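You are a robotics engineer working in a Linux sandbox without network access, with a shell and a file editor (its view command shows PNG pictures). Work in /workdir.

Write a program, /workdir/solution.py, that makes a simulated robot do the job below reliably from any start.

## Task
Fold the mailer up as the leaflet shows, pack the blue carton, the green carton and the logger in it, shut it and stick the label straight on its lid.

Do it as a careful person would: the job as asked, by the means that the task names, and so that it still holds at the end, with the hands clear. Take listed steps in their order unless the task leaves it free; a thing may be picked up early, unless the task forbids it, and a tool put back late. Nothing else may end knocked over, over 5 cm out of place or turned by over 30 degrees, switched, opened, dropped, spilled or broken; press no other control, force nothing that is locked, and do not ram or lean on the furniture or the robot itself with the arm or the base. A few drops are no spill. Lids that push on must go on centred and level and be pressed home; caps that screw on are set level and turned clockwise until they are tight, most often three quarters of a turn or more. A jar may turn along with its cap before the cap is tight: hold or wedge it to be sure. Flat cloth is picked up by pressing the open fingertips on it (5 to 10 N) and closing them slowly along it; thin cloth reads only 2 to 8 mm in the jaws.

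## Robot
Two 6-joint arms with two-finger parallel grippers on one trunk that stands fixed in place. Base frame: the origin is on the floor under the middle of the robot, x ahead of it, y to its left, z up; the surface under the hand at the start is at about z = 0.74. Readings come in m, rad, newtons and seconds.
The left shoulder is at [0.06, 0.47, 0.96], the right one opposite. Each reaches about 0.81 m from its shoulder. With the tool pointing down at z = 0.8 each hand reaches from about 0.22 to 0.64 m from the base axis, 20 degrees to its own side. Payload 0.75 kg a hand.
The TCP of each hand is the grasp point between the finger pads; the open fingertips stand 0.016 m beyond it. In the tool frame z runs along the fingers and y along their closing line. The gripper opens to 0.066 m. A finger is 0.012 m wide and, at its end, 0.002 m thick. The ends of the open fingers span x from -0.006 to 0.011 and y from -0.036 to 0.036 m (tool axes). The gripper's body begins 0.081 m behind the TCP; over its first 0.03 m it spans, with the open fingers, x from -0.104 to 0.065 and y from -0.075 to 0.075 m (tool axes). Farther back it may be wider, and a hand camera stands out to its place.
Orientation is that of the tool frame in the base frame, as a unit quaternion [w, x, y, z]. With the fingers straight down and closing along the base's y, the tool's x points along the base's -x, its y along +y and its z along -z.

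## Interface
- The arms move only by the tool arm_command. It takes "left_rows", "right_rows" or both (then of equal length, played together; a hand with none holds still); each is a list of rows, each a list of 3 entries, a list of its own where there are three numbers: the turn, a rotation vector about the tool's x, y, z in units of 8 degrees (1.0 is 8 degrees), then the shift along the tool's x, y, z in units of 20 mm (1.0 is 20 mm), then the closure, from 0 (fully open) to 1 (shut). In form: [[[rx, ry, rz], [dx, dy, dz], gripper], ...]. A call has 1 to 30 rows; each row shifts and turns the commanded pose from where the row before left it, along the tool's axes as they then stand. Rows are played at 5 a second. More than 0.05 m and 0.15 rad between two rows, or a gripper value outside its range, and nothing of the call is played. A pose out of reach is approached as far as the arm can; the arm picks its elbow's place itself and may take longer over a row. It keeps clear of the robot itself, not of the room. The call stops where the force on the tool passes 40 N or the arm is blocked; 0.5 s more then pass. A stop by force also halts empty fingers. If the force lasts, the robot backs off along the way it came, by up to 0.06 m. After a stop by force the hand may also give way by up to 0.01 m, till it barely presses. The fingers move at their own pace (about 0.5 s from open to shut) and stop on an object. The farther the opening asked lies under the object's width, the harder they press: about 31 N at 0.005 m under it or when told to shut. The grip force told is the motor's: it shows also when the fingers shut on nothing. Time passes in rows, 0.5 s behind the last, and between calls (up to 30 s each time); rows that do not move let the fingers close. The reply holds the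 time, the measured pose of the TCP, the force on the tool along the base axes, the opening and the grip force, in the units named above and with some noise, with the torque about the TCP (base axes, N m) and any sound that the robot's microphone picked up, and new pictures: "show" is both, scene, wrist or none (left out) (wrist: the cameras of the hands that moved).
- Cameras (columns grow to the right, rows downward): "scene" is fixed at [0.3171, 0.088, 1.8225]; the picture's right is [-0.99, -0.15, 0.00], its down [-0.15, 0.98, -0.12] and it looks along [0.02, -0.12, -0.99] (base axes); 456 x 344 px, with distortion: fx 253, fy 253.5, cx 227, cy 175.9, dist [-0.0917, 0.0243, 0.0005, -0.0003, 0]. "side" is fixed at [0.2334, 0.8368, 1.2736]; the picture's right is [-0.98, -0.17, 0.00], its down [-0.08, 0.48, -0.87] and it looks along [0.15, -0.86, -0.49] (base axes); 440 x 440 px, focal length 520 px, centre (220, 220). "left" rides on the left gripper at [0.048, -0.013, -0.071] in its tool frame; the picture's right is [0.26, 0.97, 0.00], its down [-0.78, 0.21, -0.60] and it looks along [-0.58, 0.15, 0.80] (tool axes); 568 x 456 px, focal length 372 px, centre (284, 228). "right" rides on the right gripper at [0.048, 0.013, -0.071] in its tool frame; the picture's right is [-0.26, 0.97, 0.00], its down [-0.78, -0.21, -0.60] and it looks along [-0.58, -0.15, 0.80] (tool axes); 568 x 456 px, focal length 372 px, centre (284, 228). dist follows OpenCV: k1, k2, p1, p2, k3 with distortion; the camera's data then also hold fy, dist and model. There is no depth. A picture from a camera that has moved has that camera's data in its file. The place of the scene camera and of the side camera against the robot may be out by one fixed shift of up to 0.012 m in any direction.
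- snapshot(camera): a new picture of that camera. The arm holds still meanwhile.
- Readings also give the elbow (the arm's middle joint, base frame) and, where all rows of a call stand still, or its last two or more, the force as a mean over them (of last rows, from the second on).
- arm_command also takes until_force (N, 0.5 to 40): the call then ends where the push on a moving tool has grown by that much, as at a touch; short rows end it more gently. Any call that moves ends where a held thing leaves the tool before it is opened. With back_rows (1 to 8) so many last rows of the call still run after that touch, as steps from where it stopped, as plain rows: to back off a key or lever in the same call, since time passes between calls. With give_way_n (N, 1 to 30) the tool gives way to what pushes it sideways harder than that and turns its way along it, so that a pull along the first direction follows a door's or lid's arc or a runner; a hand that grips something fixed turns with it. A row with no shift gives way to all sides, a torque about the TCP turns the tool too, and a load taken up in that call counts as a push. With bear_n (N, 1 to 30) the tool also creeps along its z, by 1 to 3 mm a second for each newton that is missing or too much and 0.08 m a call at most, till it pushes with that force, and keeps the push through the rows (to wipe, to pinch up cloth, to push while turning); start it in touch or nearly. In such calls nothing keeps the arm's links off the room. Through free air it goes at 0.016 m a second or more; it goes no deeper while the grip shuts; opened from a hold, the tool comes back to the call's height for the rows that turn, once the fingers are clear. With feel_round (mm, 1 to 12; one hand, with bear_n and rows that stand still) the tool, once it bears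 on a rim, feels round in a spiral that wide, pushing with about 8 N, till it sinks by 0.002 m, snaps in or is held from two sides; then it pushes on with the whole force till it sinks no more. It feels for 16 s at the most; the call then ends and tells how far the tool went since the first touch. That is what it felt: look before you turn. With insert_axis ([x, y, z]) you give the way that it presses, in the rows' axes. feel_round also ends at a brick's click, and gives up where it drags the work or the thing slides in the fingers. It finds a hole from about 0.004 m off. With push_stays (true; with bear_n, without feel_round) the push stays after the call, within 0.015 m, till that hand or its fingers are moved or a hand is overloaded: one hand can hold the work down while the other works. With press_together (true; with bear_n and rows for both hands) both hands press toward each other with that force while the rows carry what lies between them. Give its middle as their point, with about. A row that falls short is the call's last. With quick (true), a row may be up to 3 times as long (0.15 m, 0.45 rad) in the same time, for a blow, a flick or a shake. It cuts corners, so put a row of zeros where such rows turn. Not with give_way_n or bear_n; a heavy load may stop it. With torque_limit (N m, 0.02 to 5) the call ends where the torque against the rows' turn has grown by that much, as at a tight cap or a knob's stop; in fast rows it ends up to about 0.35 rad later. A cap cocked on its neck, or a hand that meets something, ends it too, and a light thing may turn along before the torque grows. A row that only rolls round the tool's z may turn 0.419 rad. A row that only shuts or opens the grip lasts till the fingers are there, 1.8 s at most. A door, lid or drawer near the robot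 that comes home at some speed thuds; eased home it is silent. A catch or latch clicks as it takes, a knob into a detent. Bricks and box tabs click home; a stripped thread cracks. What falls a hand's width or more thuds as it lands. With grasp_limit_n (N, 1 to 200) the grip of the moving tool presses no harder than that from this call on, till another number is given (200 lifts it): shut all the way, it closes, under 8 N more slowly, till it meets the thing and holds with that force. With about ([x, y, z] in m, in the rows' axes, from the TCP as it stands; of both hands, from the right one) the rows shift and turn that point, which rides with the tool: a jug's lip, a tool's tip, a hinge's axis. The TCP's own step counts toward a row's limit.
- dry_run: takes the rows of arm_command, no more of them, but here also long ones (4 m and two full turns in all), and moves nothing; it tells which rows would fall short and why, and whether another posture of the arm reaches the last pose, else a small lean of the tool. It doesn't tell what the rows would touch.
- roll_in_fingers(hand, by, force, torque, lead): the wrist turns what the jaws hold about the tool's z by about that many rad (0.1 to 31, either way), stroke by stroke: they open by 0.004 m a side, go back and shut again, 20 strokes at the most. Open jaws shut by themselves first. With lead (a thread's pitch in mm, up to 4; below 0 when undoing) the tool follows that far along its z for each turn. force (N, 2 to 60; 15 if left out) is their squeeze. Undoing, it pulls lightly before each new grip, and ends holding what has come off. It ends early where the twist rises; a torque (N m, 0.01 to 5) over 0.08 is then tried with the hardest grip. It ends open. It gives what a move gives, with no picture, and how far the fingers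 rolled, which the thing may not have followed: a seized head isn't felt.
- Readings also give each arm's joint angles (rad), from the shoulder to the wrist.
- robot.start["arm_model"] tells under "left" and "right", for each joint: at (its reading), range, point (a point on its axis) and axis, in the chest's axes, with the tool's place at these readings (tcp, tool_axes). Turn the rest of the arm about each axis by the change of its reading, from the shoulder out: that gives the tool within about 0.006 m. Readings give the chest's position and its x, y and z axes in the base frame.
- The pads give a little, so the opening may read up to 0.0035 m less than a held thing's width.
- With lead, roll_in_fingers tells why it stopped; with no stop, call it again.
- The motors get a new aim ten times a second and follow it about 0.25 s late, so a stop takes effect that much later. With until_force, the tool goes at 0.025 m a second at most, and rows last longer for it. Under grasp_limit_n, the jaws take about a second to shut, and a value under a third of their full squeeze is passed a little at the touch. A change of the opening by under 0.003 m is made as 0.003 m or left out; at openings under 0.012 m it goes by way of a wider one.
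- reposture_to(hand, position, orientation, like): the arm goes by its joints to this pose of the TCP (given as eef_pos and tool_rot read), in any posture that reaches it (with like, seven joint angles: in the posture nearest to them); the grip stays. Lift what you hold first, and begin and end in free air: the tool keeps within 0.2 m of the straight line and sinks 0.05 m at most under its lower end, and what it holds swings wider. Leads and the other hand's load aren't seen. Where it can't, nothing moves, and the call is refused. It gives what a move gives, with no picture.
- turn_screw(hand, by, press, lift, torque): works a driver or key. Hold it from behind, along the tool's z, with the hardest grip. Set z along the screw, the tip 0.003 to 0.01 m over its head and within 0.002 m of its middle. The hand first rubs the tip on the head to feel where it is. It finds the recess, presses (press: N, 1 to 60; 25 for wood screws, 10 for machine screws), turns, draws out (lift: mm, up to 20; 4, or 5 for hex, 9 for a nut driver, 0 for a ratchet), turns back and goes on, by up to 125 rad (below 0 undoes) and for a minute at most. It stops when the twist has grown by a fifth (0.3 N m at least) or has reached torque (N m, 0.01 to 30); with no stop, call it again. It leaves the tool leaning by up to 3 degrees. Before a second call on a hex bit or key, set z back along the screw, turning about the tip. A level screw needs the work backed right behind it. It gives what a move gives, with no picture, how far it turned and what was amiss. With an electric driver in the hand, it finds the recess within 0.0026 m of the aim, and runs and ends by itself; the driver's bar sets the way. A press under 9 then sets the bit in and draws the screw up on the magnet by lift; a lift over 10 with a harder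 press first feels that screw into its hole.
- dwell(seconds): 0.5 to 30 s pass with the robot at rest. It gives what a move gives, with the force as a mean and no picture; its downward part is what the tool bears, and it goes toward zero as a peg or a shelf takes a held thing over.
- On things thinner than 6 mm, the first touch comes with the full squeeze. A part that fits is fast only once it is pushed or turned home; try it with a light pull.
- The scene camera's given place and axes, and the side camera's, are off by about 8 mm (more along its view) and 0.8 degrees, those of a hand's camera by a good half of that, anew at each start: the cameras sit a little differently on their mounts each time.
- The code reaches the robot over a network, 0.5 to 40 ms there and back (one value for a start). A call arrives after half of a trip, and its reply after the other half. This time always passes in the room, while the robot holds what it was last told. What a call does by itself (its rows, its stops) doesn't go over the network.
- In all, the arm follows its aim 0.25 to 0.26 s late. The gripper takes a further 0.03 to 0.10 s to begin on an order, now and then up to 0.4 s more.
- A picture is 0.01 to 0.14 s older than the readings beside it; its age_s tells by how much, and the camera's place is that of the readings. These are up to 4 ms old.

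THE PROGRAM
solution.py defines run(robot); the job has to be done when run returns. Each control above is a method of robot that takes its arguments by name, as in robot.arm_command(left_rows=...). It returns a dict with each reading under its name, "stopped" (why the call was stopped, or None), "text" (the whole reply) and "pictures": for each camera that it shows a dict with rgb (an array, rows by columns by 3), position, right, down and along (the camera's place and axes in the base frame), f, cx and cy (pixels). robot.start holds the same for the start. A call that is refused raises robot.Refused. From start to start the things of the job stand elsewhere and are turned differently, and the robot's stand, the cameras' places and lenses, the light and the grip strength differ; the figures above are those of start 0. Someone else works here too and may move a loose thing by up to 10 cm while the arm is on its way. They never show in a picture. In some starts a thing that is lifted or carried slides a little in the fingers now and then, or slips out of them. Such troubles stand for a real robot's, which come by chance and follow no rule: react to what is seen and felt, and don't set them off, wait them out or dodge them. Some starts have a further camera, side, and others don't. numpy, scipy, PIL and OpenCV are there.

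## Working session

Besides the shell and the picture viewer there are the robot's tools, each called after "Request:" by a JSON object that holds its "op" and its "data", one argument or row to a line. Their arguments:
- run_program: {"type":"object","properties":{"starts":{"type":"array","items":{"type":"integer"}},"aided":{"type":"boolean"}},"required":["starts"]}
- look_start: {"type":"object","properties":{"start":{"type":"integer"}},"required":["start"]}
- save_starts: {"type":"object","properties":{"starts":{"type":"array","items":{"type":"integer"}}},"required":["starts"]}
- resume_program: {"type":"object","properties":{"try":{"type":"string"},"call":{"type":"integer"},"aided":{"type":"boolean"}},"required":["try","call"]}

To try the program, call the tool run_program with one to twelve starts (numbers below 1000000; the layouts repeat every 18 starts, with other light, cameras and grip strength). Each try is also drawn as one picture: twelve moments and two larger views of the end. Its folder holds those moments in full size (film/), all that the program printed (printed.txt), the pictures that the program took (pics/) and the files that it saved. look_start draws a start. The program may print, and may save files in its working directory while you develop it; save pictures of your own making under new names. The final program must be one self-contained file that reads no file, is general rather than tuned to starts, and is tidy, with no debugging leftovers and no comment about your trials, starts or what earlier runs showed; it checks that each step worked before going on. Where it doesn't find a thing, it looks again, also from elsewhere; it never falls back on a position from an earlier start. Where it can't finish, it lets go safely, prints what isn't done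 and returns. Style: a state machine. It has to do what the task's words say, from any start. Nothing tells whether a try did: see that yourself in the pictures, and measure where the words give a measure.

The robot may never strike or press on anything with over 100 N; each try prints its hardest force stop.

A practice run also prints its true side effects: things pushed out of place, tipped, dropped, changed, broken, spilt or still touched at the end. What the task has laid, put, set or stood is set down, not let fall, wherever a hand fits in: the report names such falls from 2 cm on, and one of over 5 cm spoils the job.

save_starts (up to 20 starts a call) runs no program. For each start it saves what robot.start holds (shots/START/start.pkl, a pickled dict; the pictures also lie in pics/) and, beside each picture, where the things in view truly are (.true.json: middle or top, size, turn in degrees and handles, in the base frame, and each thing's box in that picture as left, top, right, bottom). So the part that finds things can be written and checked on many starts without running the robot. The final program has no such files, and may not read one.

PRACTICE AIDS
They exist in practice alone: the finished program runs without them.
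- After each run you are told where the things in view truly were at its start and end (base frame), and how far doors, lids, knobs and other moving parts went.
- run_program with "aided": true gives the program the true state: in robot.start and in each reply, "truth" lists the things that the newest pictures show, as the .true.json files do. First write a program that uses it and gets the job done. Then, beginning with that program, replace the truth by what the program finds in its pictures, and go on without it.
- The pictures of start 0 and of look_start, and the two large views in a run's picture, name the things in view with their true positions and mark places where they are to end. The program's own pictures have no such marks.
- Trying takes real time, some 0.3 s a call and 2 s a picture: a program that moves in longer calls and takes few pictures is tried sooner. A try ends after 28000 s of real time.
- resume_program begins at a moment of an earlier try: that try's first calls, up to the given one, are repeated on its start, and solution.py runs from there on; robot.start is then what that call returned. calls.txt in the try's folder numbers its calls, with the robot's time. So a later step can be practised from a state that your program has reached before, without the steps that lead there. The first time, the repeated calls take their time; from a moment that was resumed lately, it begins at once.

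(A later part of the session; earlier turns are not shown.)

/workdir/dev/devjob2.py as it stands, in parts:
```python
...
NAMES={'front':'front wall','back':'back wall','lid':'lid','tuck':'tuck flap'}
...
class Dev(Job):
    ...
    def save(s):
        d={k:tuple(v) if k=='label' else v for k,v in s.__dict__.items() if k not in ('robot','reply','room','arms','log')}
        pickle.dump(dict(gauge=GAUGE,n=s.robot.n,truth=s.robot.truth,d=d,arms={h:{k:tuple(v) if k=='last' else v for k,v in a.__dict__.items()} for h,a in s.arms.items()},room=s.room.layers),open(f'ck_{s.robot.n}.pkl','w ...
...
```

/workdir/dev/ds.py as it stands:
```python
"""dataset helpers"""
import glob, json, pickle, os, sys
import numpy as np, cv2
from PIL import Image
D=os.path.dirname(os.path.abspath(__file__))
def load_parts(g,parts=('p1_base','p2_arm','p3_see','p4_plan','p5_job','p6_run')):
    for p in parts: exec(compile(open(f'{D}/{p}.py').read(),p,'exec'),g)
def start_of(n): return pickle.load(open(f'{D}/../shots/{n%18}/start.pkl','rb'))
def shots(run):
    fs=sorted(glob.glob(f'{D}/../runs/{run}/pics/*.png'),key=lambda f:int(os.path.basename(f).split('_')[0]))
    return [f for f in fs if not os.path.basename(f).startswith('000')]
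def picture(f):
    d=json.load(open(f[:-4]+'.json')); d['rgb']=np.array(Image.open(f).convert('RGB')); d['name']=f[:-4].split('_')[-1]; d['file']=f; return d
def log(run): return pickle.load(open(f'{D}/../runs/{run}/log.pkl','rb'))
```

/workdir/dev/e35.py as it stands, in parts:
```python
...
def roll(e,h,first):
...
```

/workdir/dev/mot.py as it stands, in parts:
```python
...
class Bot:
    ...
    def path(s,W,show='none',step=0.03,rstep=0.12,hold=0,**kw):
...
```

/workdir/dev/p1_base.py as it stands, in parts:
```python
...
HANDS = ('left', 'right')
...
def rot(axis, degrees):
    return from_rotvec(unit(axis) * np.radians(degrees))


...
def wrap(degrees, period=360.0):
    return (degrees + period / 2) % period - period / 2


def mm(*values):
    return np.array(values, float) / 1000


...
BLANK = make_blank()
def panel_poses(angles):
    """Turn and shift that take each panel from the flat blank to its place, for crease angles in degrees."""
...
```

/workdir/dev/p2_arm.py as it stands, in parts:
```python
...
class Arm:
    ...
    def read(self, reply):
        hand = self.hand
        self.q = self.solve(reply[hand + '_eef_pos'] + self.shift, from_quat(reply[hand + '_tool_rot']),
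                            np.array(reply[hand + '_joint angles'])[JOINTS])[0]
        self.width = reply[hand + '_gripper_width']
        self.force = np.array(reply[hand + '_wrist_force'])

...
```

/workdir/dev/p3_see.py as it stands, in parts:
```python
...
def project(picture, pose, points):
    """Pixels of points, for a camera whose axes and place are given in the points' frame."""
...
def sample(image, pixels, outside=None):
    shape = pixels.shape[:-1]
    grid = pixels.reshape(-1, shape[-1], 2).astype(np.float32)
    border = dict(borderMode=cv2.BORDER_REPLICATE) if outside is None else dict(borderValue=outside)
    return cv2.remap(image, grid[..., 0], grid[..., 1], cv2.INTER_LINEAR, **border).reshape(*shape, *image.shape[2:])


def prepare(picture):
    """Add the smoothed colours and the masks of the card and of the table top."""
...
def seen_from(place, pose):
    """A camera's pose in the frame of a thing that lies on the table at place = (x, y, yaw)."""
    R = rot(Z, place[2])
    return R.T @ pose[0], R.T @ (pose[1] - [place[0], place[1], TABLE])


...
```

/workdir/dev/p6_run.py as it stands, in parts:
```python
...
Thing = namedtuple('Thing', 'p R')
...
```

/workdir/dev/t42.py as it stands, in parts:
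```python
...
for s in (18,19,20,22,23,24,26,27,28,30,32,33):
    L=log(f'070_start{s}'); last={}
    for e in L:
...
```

View /workdir/v/a.png

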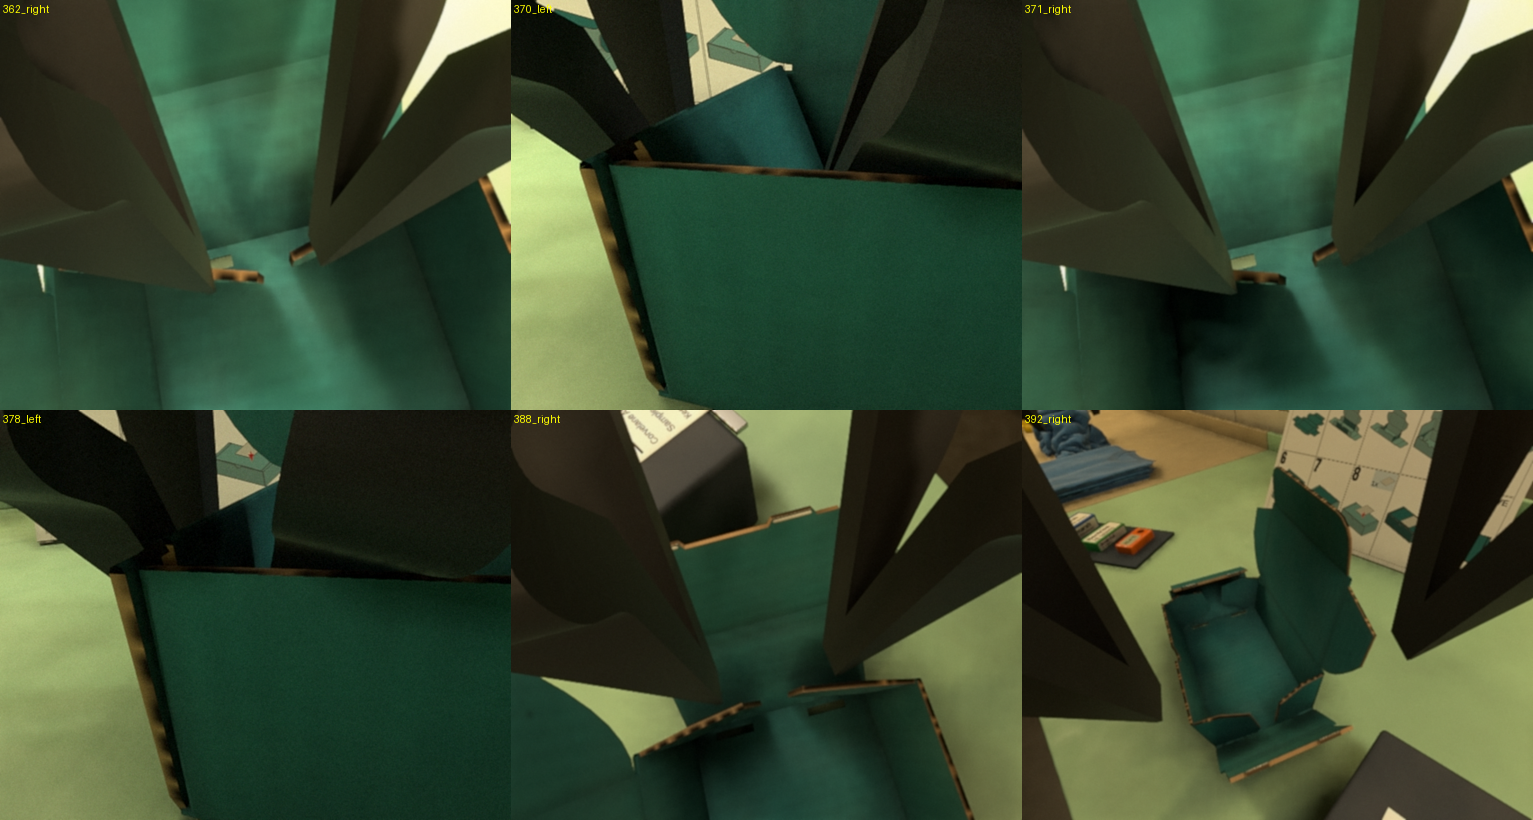

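```bash
cd /workdir; cat > dev/vz.py <<'E'
"""vision dev helpers"""
import sys; sys.path.insert(0,'/workdir/dev')
from ds import *
load_parts(globals()); exec(open('/workdir/dev/devjob2.py').read())
_sh={}
def pics(run,e):
    if run not in _sh: _sh[run]=shots(run)
    out=[]
    for p in e['pictures']:
        q=prepare(picture(_sh[run][p['shot']-1])); q.update(p); out.append(q)
    return out
def tangles(e): return {k:e['truth']['mailer '+v]['now'] for k,v in NAMES.items()}
def tplace(e): m=e['truth']['mailer']; return np.array([*m['centre'][:2],wrap(m['yaw']+90.,180)])+e['gauge']
def tthing(e,n): t=e['truth'][n]; return Thing(np.array(t['centre'])+e['gauge'],rot(Z,t['yaw']))
def canvas(p,k=2,gain=1.4): return cv2.resize(np.clip(p['rgb']*gain,0,255).astype(np.uint8),None,fx=k,fy=k,interpolation=cv2.INTER_CUBIC)
def lines(im,p,pose,P,k=2,col=(255,255,0),closed=True):
    P=np.vstack([np.linspace(a,b,6) for a,b in zip(P,np.roll(P,-1,0))][:None if closed else -1])
    cv2.polylines(im,[np.round(((project(p,pose,P)+.5)*k-.5)*8).astype(np.int32)],closed,col,1,cv2.LINE_AA,3)
def draw(p,place,angles,k=2,col=(255,255,0),im=None):
    im=canvas(p,k) if im is None else im
    for n,(R,t) in panel_poses(angles).items(): lines(im,p,seen_from(place,p['pose']),BLANK[n][3]@R.T+t,k,col)
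    return im
def crop(im,p,place,k=2,size=None,at=(20,0,50)):
    c=project(p,seen_from(place,p['pose']),mm(*at)[None])[0]*k; s=size or (200*k if p['name'] in HANDS else 60*k)
    im=cv2.getRectSubPix(im,(2*s,2*s),tuple(map(float,c)))
    return im[::-1,::-1] if p['name'] in HANDS else im
def sheet(ims,cols=3,w=None,out='/workdir/v/a.png'):
    w=w or 1560//cols; ims=[cv2.resize(np.ascontiguousarray(i),(w,w*i.shape[0]//i.shape[1]),interpolation=cv2.INTER_AREA) for i in ims]
    h=max(i.shape[0] for i in ims); W=np.zeros((h*-(-len(ims)//cols),w*cols,3),np.uint8)
    for j,i in enumerate(ims): W[j//cols*h:j//cols*h+i.shape[0],j%cols*w:j%cols*w+w]=i
    Image.fromarray(W).save(out)
E
cat > dev/t43.py <<'E'
from vz import *
run='071_start24'; L=log(run); e=L[-1]; print(tangles(e), [n for n in e['fresh'] if 'back' in n])
P=pics(run,e)
sheet([crop(draw(p,tplace(e),tangles(e)),p,tplace(e)) for p in P[:2]],2)
E
cd dev; python3 t43.py
```

```text
{'front': 76.0, 'back': 88.4, 'lid': 0.1, 'tuck': 14.7, 'left back ear': 77.2, 'left front ear': 80.2, 'left wing': 0.2, 'left outer': 51.0, 'left top': 34.1, 'left inner': 67.1, 'right back ear': 107.3, 'right front ear': 79.0, 'right wing': -1.5, 'right outer': 41.8, 'right top': 0.8, 'right inner': 16.9} ['mailer back wall', 'mailer right back ear', 'mailer left back ear']
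```

View /workdir/v/a.png

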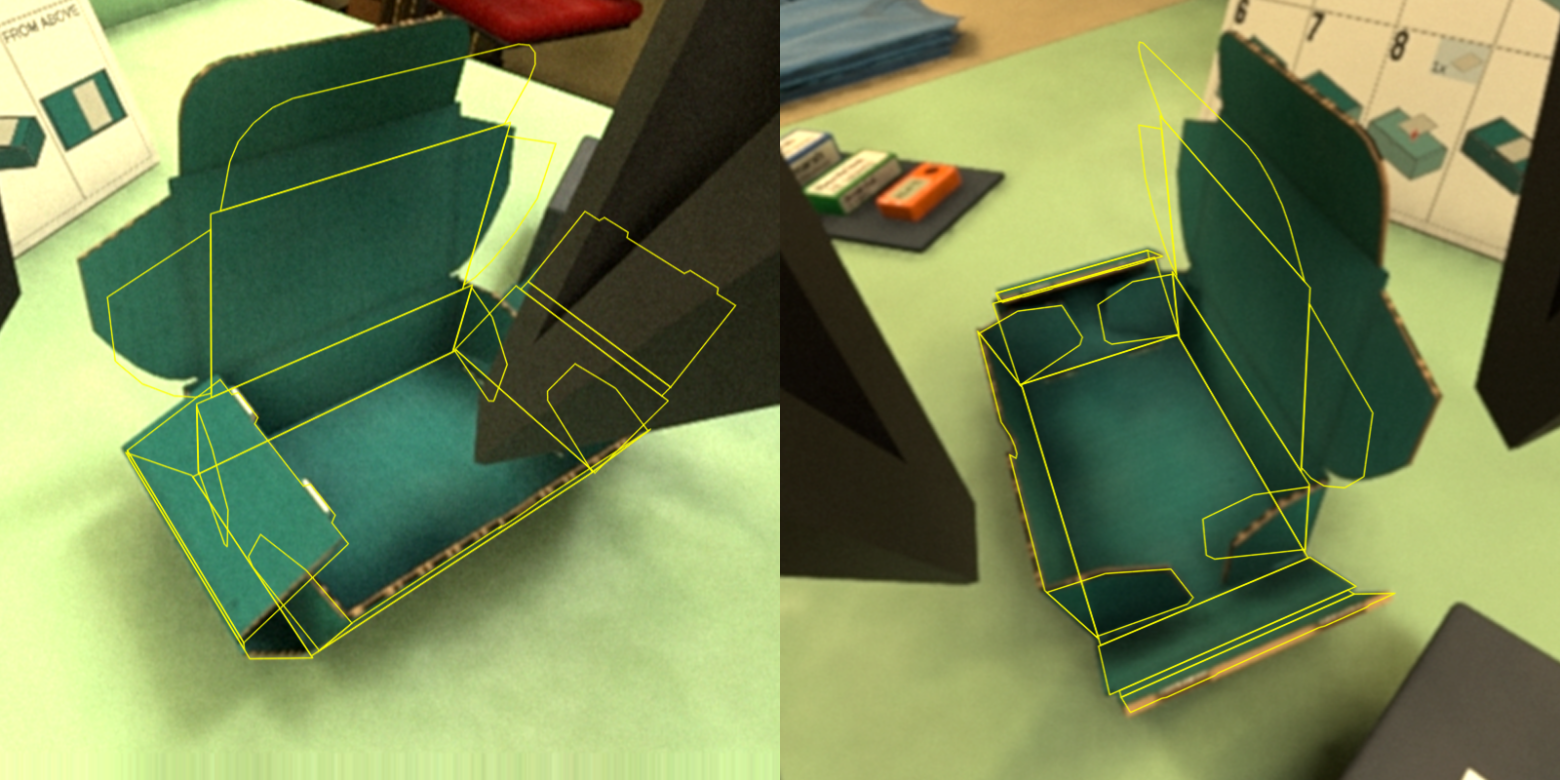

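```bash
cd /workdir
cd dev; cat > t44.py <<'E'
from vz import *
ims=[]
for run,states in (('070_start22',('fold the right front ear in','fold the right wing in')),('070_start27',('raise the left side wall','shut the lid'))):
    L=log(run)
    for st in states:
        e=[x for x in L if x['state']==st and x['kind']=='inspect'][-1]
        for p in pics(run,e)[:2]:
            ims.append(crop(canvas(p,1,1.6),p,tplace(e),1,170))
            r,g,b=cv2.split(p['smooth']); t=(r-g)/(r+g+20)
            ims.append(crop(np.dstack([np.clip(t*300+140,0,255).astype(np.uint8)]*3),p,tplace(e),1,170))
sheet(ims,4)
E
python3 t44.py
```

```text
(no output)
```

View /workdir/v/a.png

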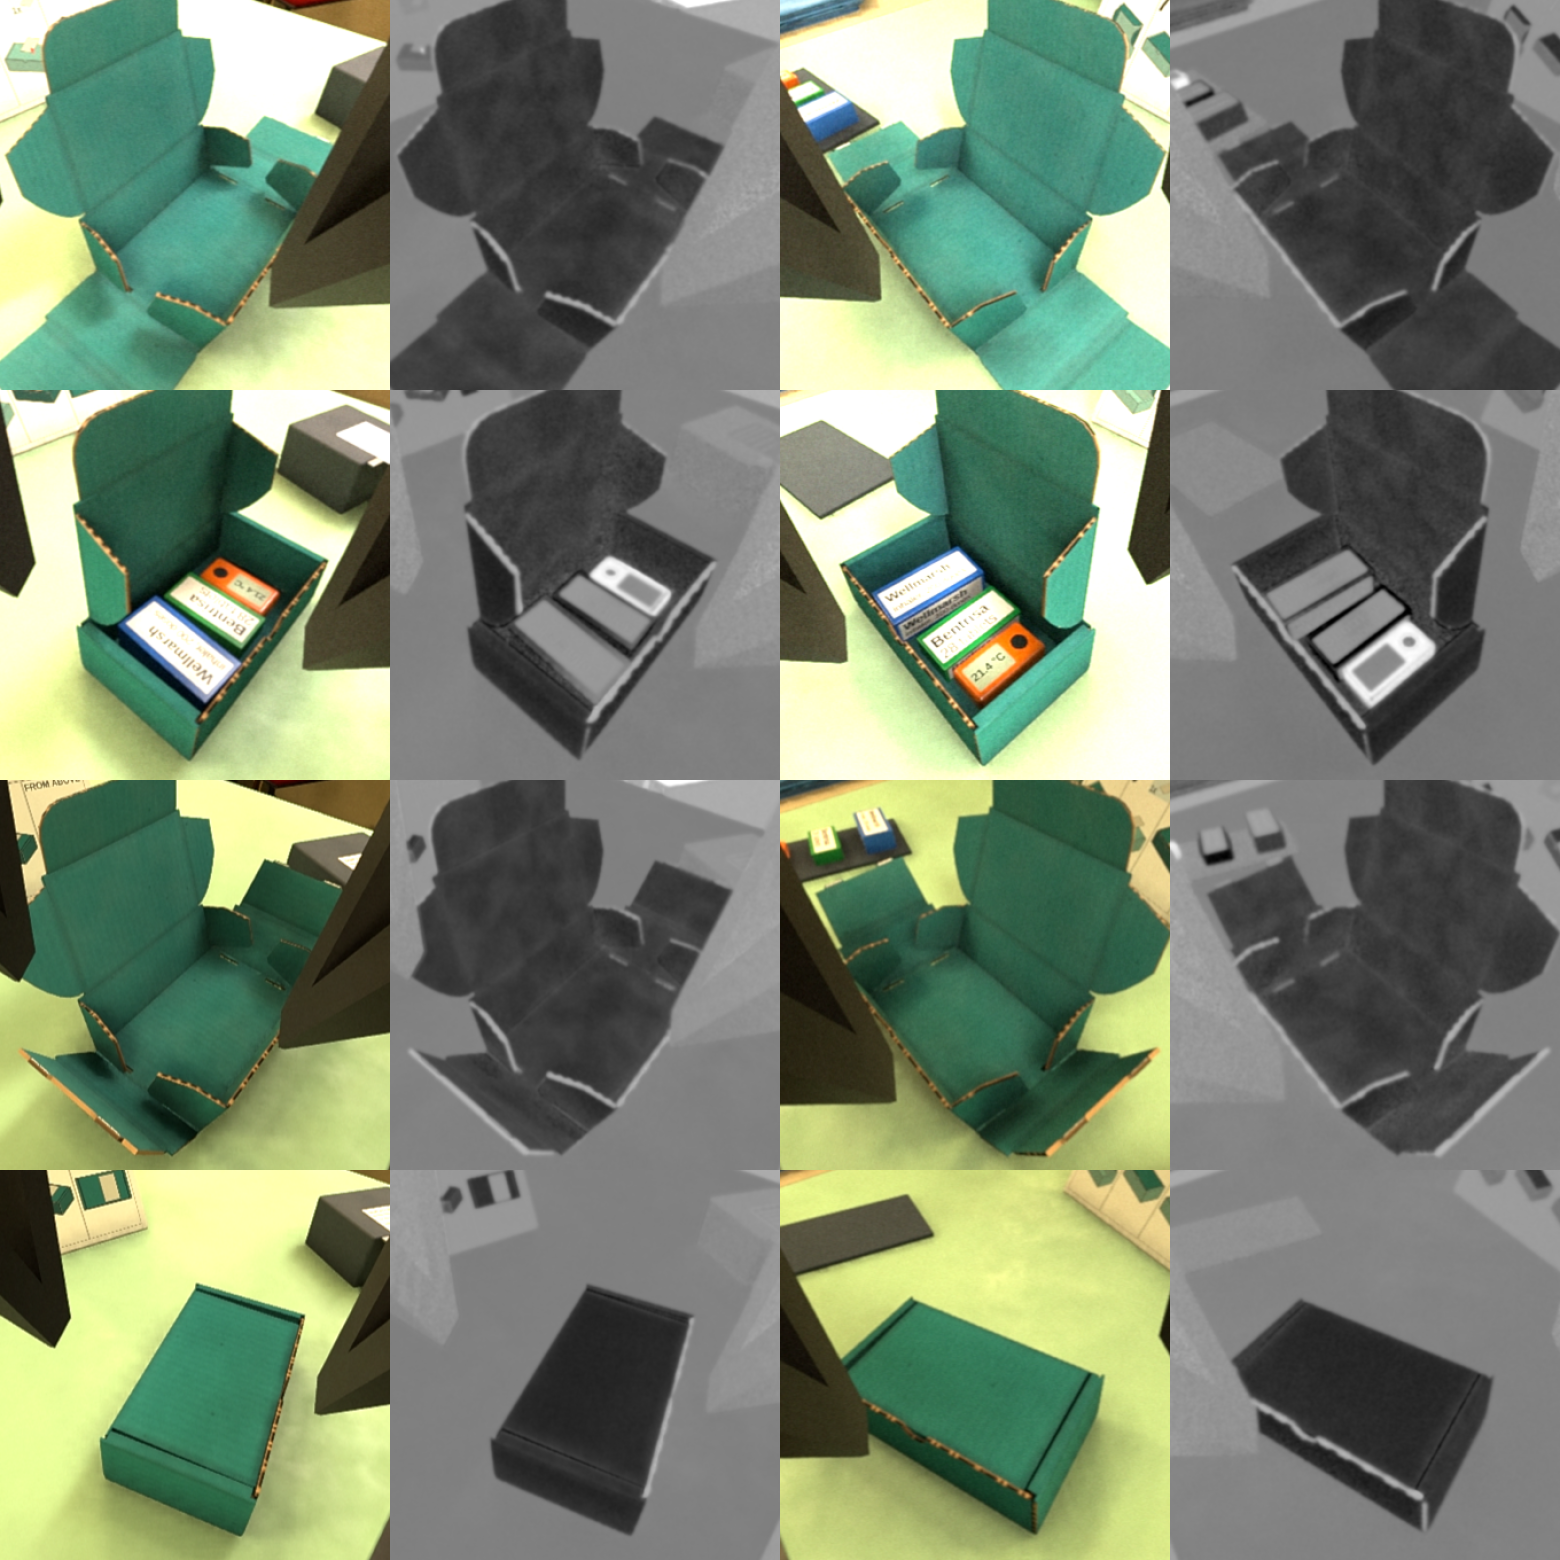

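```bash
cd /workdir/dev; cp p3_see.py p3_v2.py; cp p1_base.py p1_v2.py; cp p4_plan.py p4_v2.py; cp p5_job.py p5_v2.py; cp p6_run.py p6_v2.py; grep -n "SAMPLES\|panel_poses" p[1-6]_{base,arm,see,plan,job,run}.py 2>/dev/null | cut -c1-150; cat > t45.py <<'E'
from vz import *
# brightness statistics of table / fingers / card per run
for s in (18,19,20,22,23,24,26,27,28,30,32,33):
    run=f'070_start{s}'; e=[x for x in log(run) if x['kind']=='inspect'][8]; o=[]
    for p in pics(run,e):
        sm=p['smooth']; g=sm[...,1]
        pose=seen_from(tplace(e),p['pose'])
        c=sample(sm,project(p,pose,np.array([[mm(u,v,3) for u in(-20,0,20) for v in(-30,0,30)]])))[0]
        t=sample(sm,project(p,pose,np.array([[mm(u,v,0) for u in(-130,-150) for v in(-100,-50,0,50,100)]])))[0]
        o.append(f"{p['name'][0]} card{np.median(c,0).astype(int)} tab{t[np.argsort(t[:,1])[-3]].astype(int)} p90={np.percentile(g,90):.0f}"+(f" fin{sm[-60:,:60].mean((0,1)).astype(int)}{sm[-60:,-60:].mean((0,1)).astype(int)}" if p['name']=='left' else ''))
    print(s,' | '.join(o).replace('  ',' '))
E
python3 t45.py
```

```text
p1_base.py:116:def panel_poses(angles):
p1_base.py:139:SAMPLES = {name: outline_samples(panel[3]) for name, panel in BLANK.items()}
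p3_see.py:49:    poses = panel_poses(angles)
p3_see.py:59:        flat, direction = SAMPLES[name]
p3_see.py:108:            panels = panel_poses(angles)
p4_plan.py:45:    return np.vstack([SAMPLES[name][0][::3] @ R.T + t for name, (R, t) in panel_poses(angles).items()])
p5_job.py:396:        R, t = panel_poses({**self.angles, name: 0})['lid']
p6_run.py:218:        R, t = panel_poses(self.angles)[name]
18 l card[ 55 108 88] tab[121 132 87] p90=177 fin[94 78 45][66 59 41] | r card[ 52 102 78] tab[128 137 83] p90=160 | s card[ 54 102 80] tab[135 144 88] p90=155
19 l card[45 88 70] tab[141 155 103] p90=168 fin[55 46 27][96 89 68] | r card[45 88 66] tab[144 154 96] p90=162 | s card[45 87 66] tab[135 148 91] p90=179
20 l card[ 49 101 77] tab[50 45 34] p90=179 fin[90 75 41][31 27 16] | r card[ 55 102 76] tab[113 95 66] p90=173 | s card[ 57 104 78] tab[62 54 39] p90=182
22 l card[ 66 126 106] tab[161 172 121] p90=210 fin[106 90 56][43 38 26] | r card[ 69 133 113] tab[170 190 128] p90=223 | s card[ 70 131 107] tab[166 179 119] p90=208
23 l card[50 98 76] tab[112 121 78] p90=184 fin[87 73 41][97 89 64] | r card[51 97 75] tab[87 95 59] p90=165 | s card[ 53 103 80] tab[116 128 80] p90=182
24 l card[ 50 105 84] tab[67 62 47] p90=186 fin[34 30 17][70 68 49] | r card[ 52 101 77] tab[89 76 53] p90=171 | s card[ 58 115 92] tab[50 45 31] p90=203
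26 l card[48 99 82] tab[141 160 112] p90=180 fin[79 69 39][66 70 52] | r card[39 81 63] tab[103 118 74] p90=159 | s card[53 99 76] tab[146 158 98] p90=177
27 l card[43 86 64] tab[49 45 28] p90=156 fin[60 49 26][113 108 77] | r card[47 91 67] tab[85 73 48] p90=165 | s card[47 89 67] tab[53 48 36] p90=165
28 l card[ 54 102 80] tab[160 171 112] p90=179 fin[72 60 34][80 73 52] | r card[ 62 112 86] tab[153 161 101] p90=197 | s card[ 61 112 86] tab[178 186 117] p90=196
30 l card[ 53 106 84] tab[62 56 44] p90=193 fin[89 76 42][100 98 74] | r card[48 89 68] tab[114 123 81] p90=163 | s card[ 56 108 84] tab[120 133 91] p90=198
32 l card[ 84 160 127] tab[183 199 126] p90=254 fin[53 46 28][122 117 86] | r card[ 67 132 107] tab[164 183 116] p90=203 | s card[ 73 135 108] tab[173 186 115] p90=228
33 l card[ 51 107 86] tab[124 142 92] p90=190 fin[109 95 54][48 50 35] | r card[ 59 116 91] tab[109 119 74] p90=192 | s card[ 55 107 87] tab[134 144 91] p90=176
```

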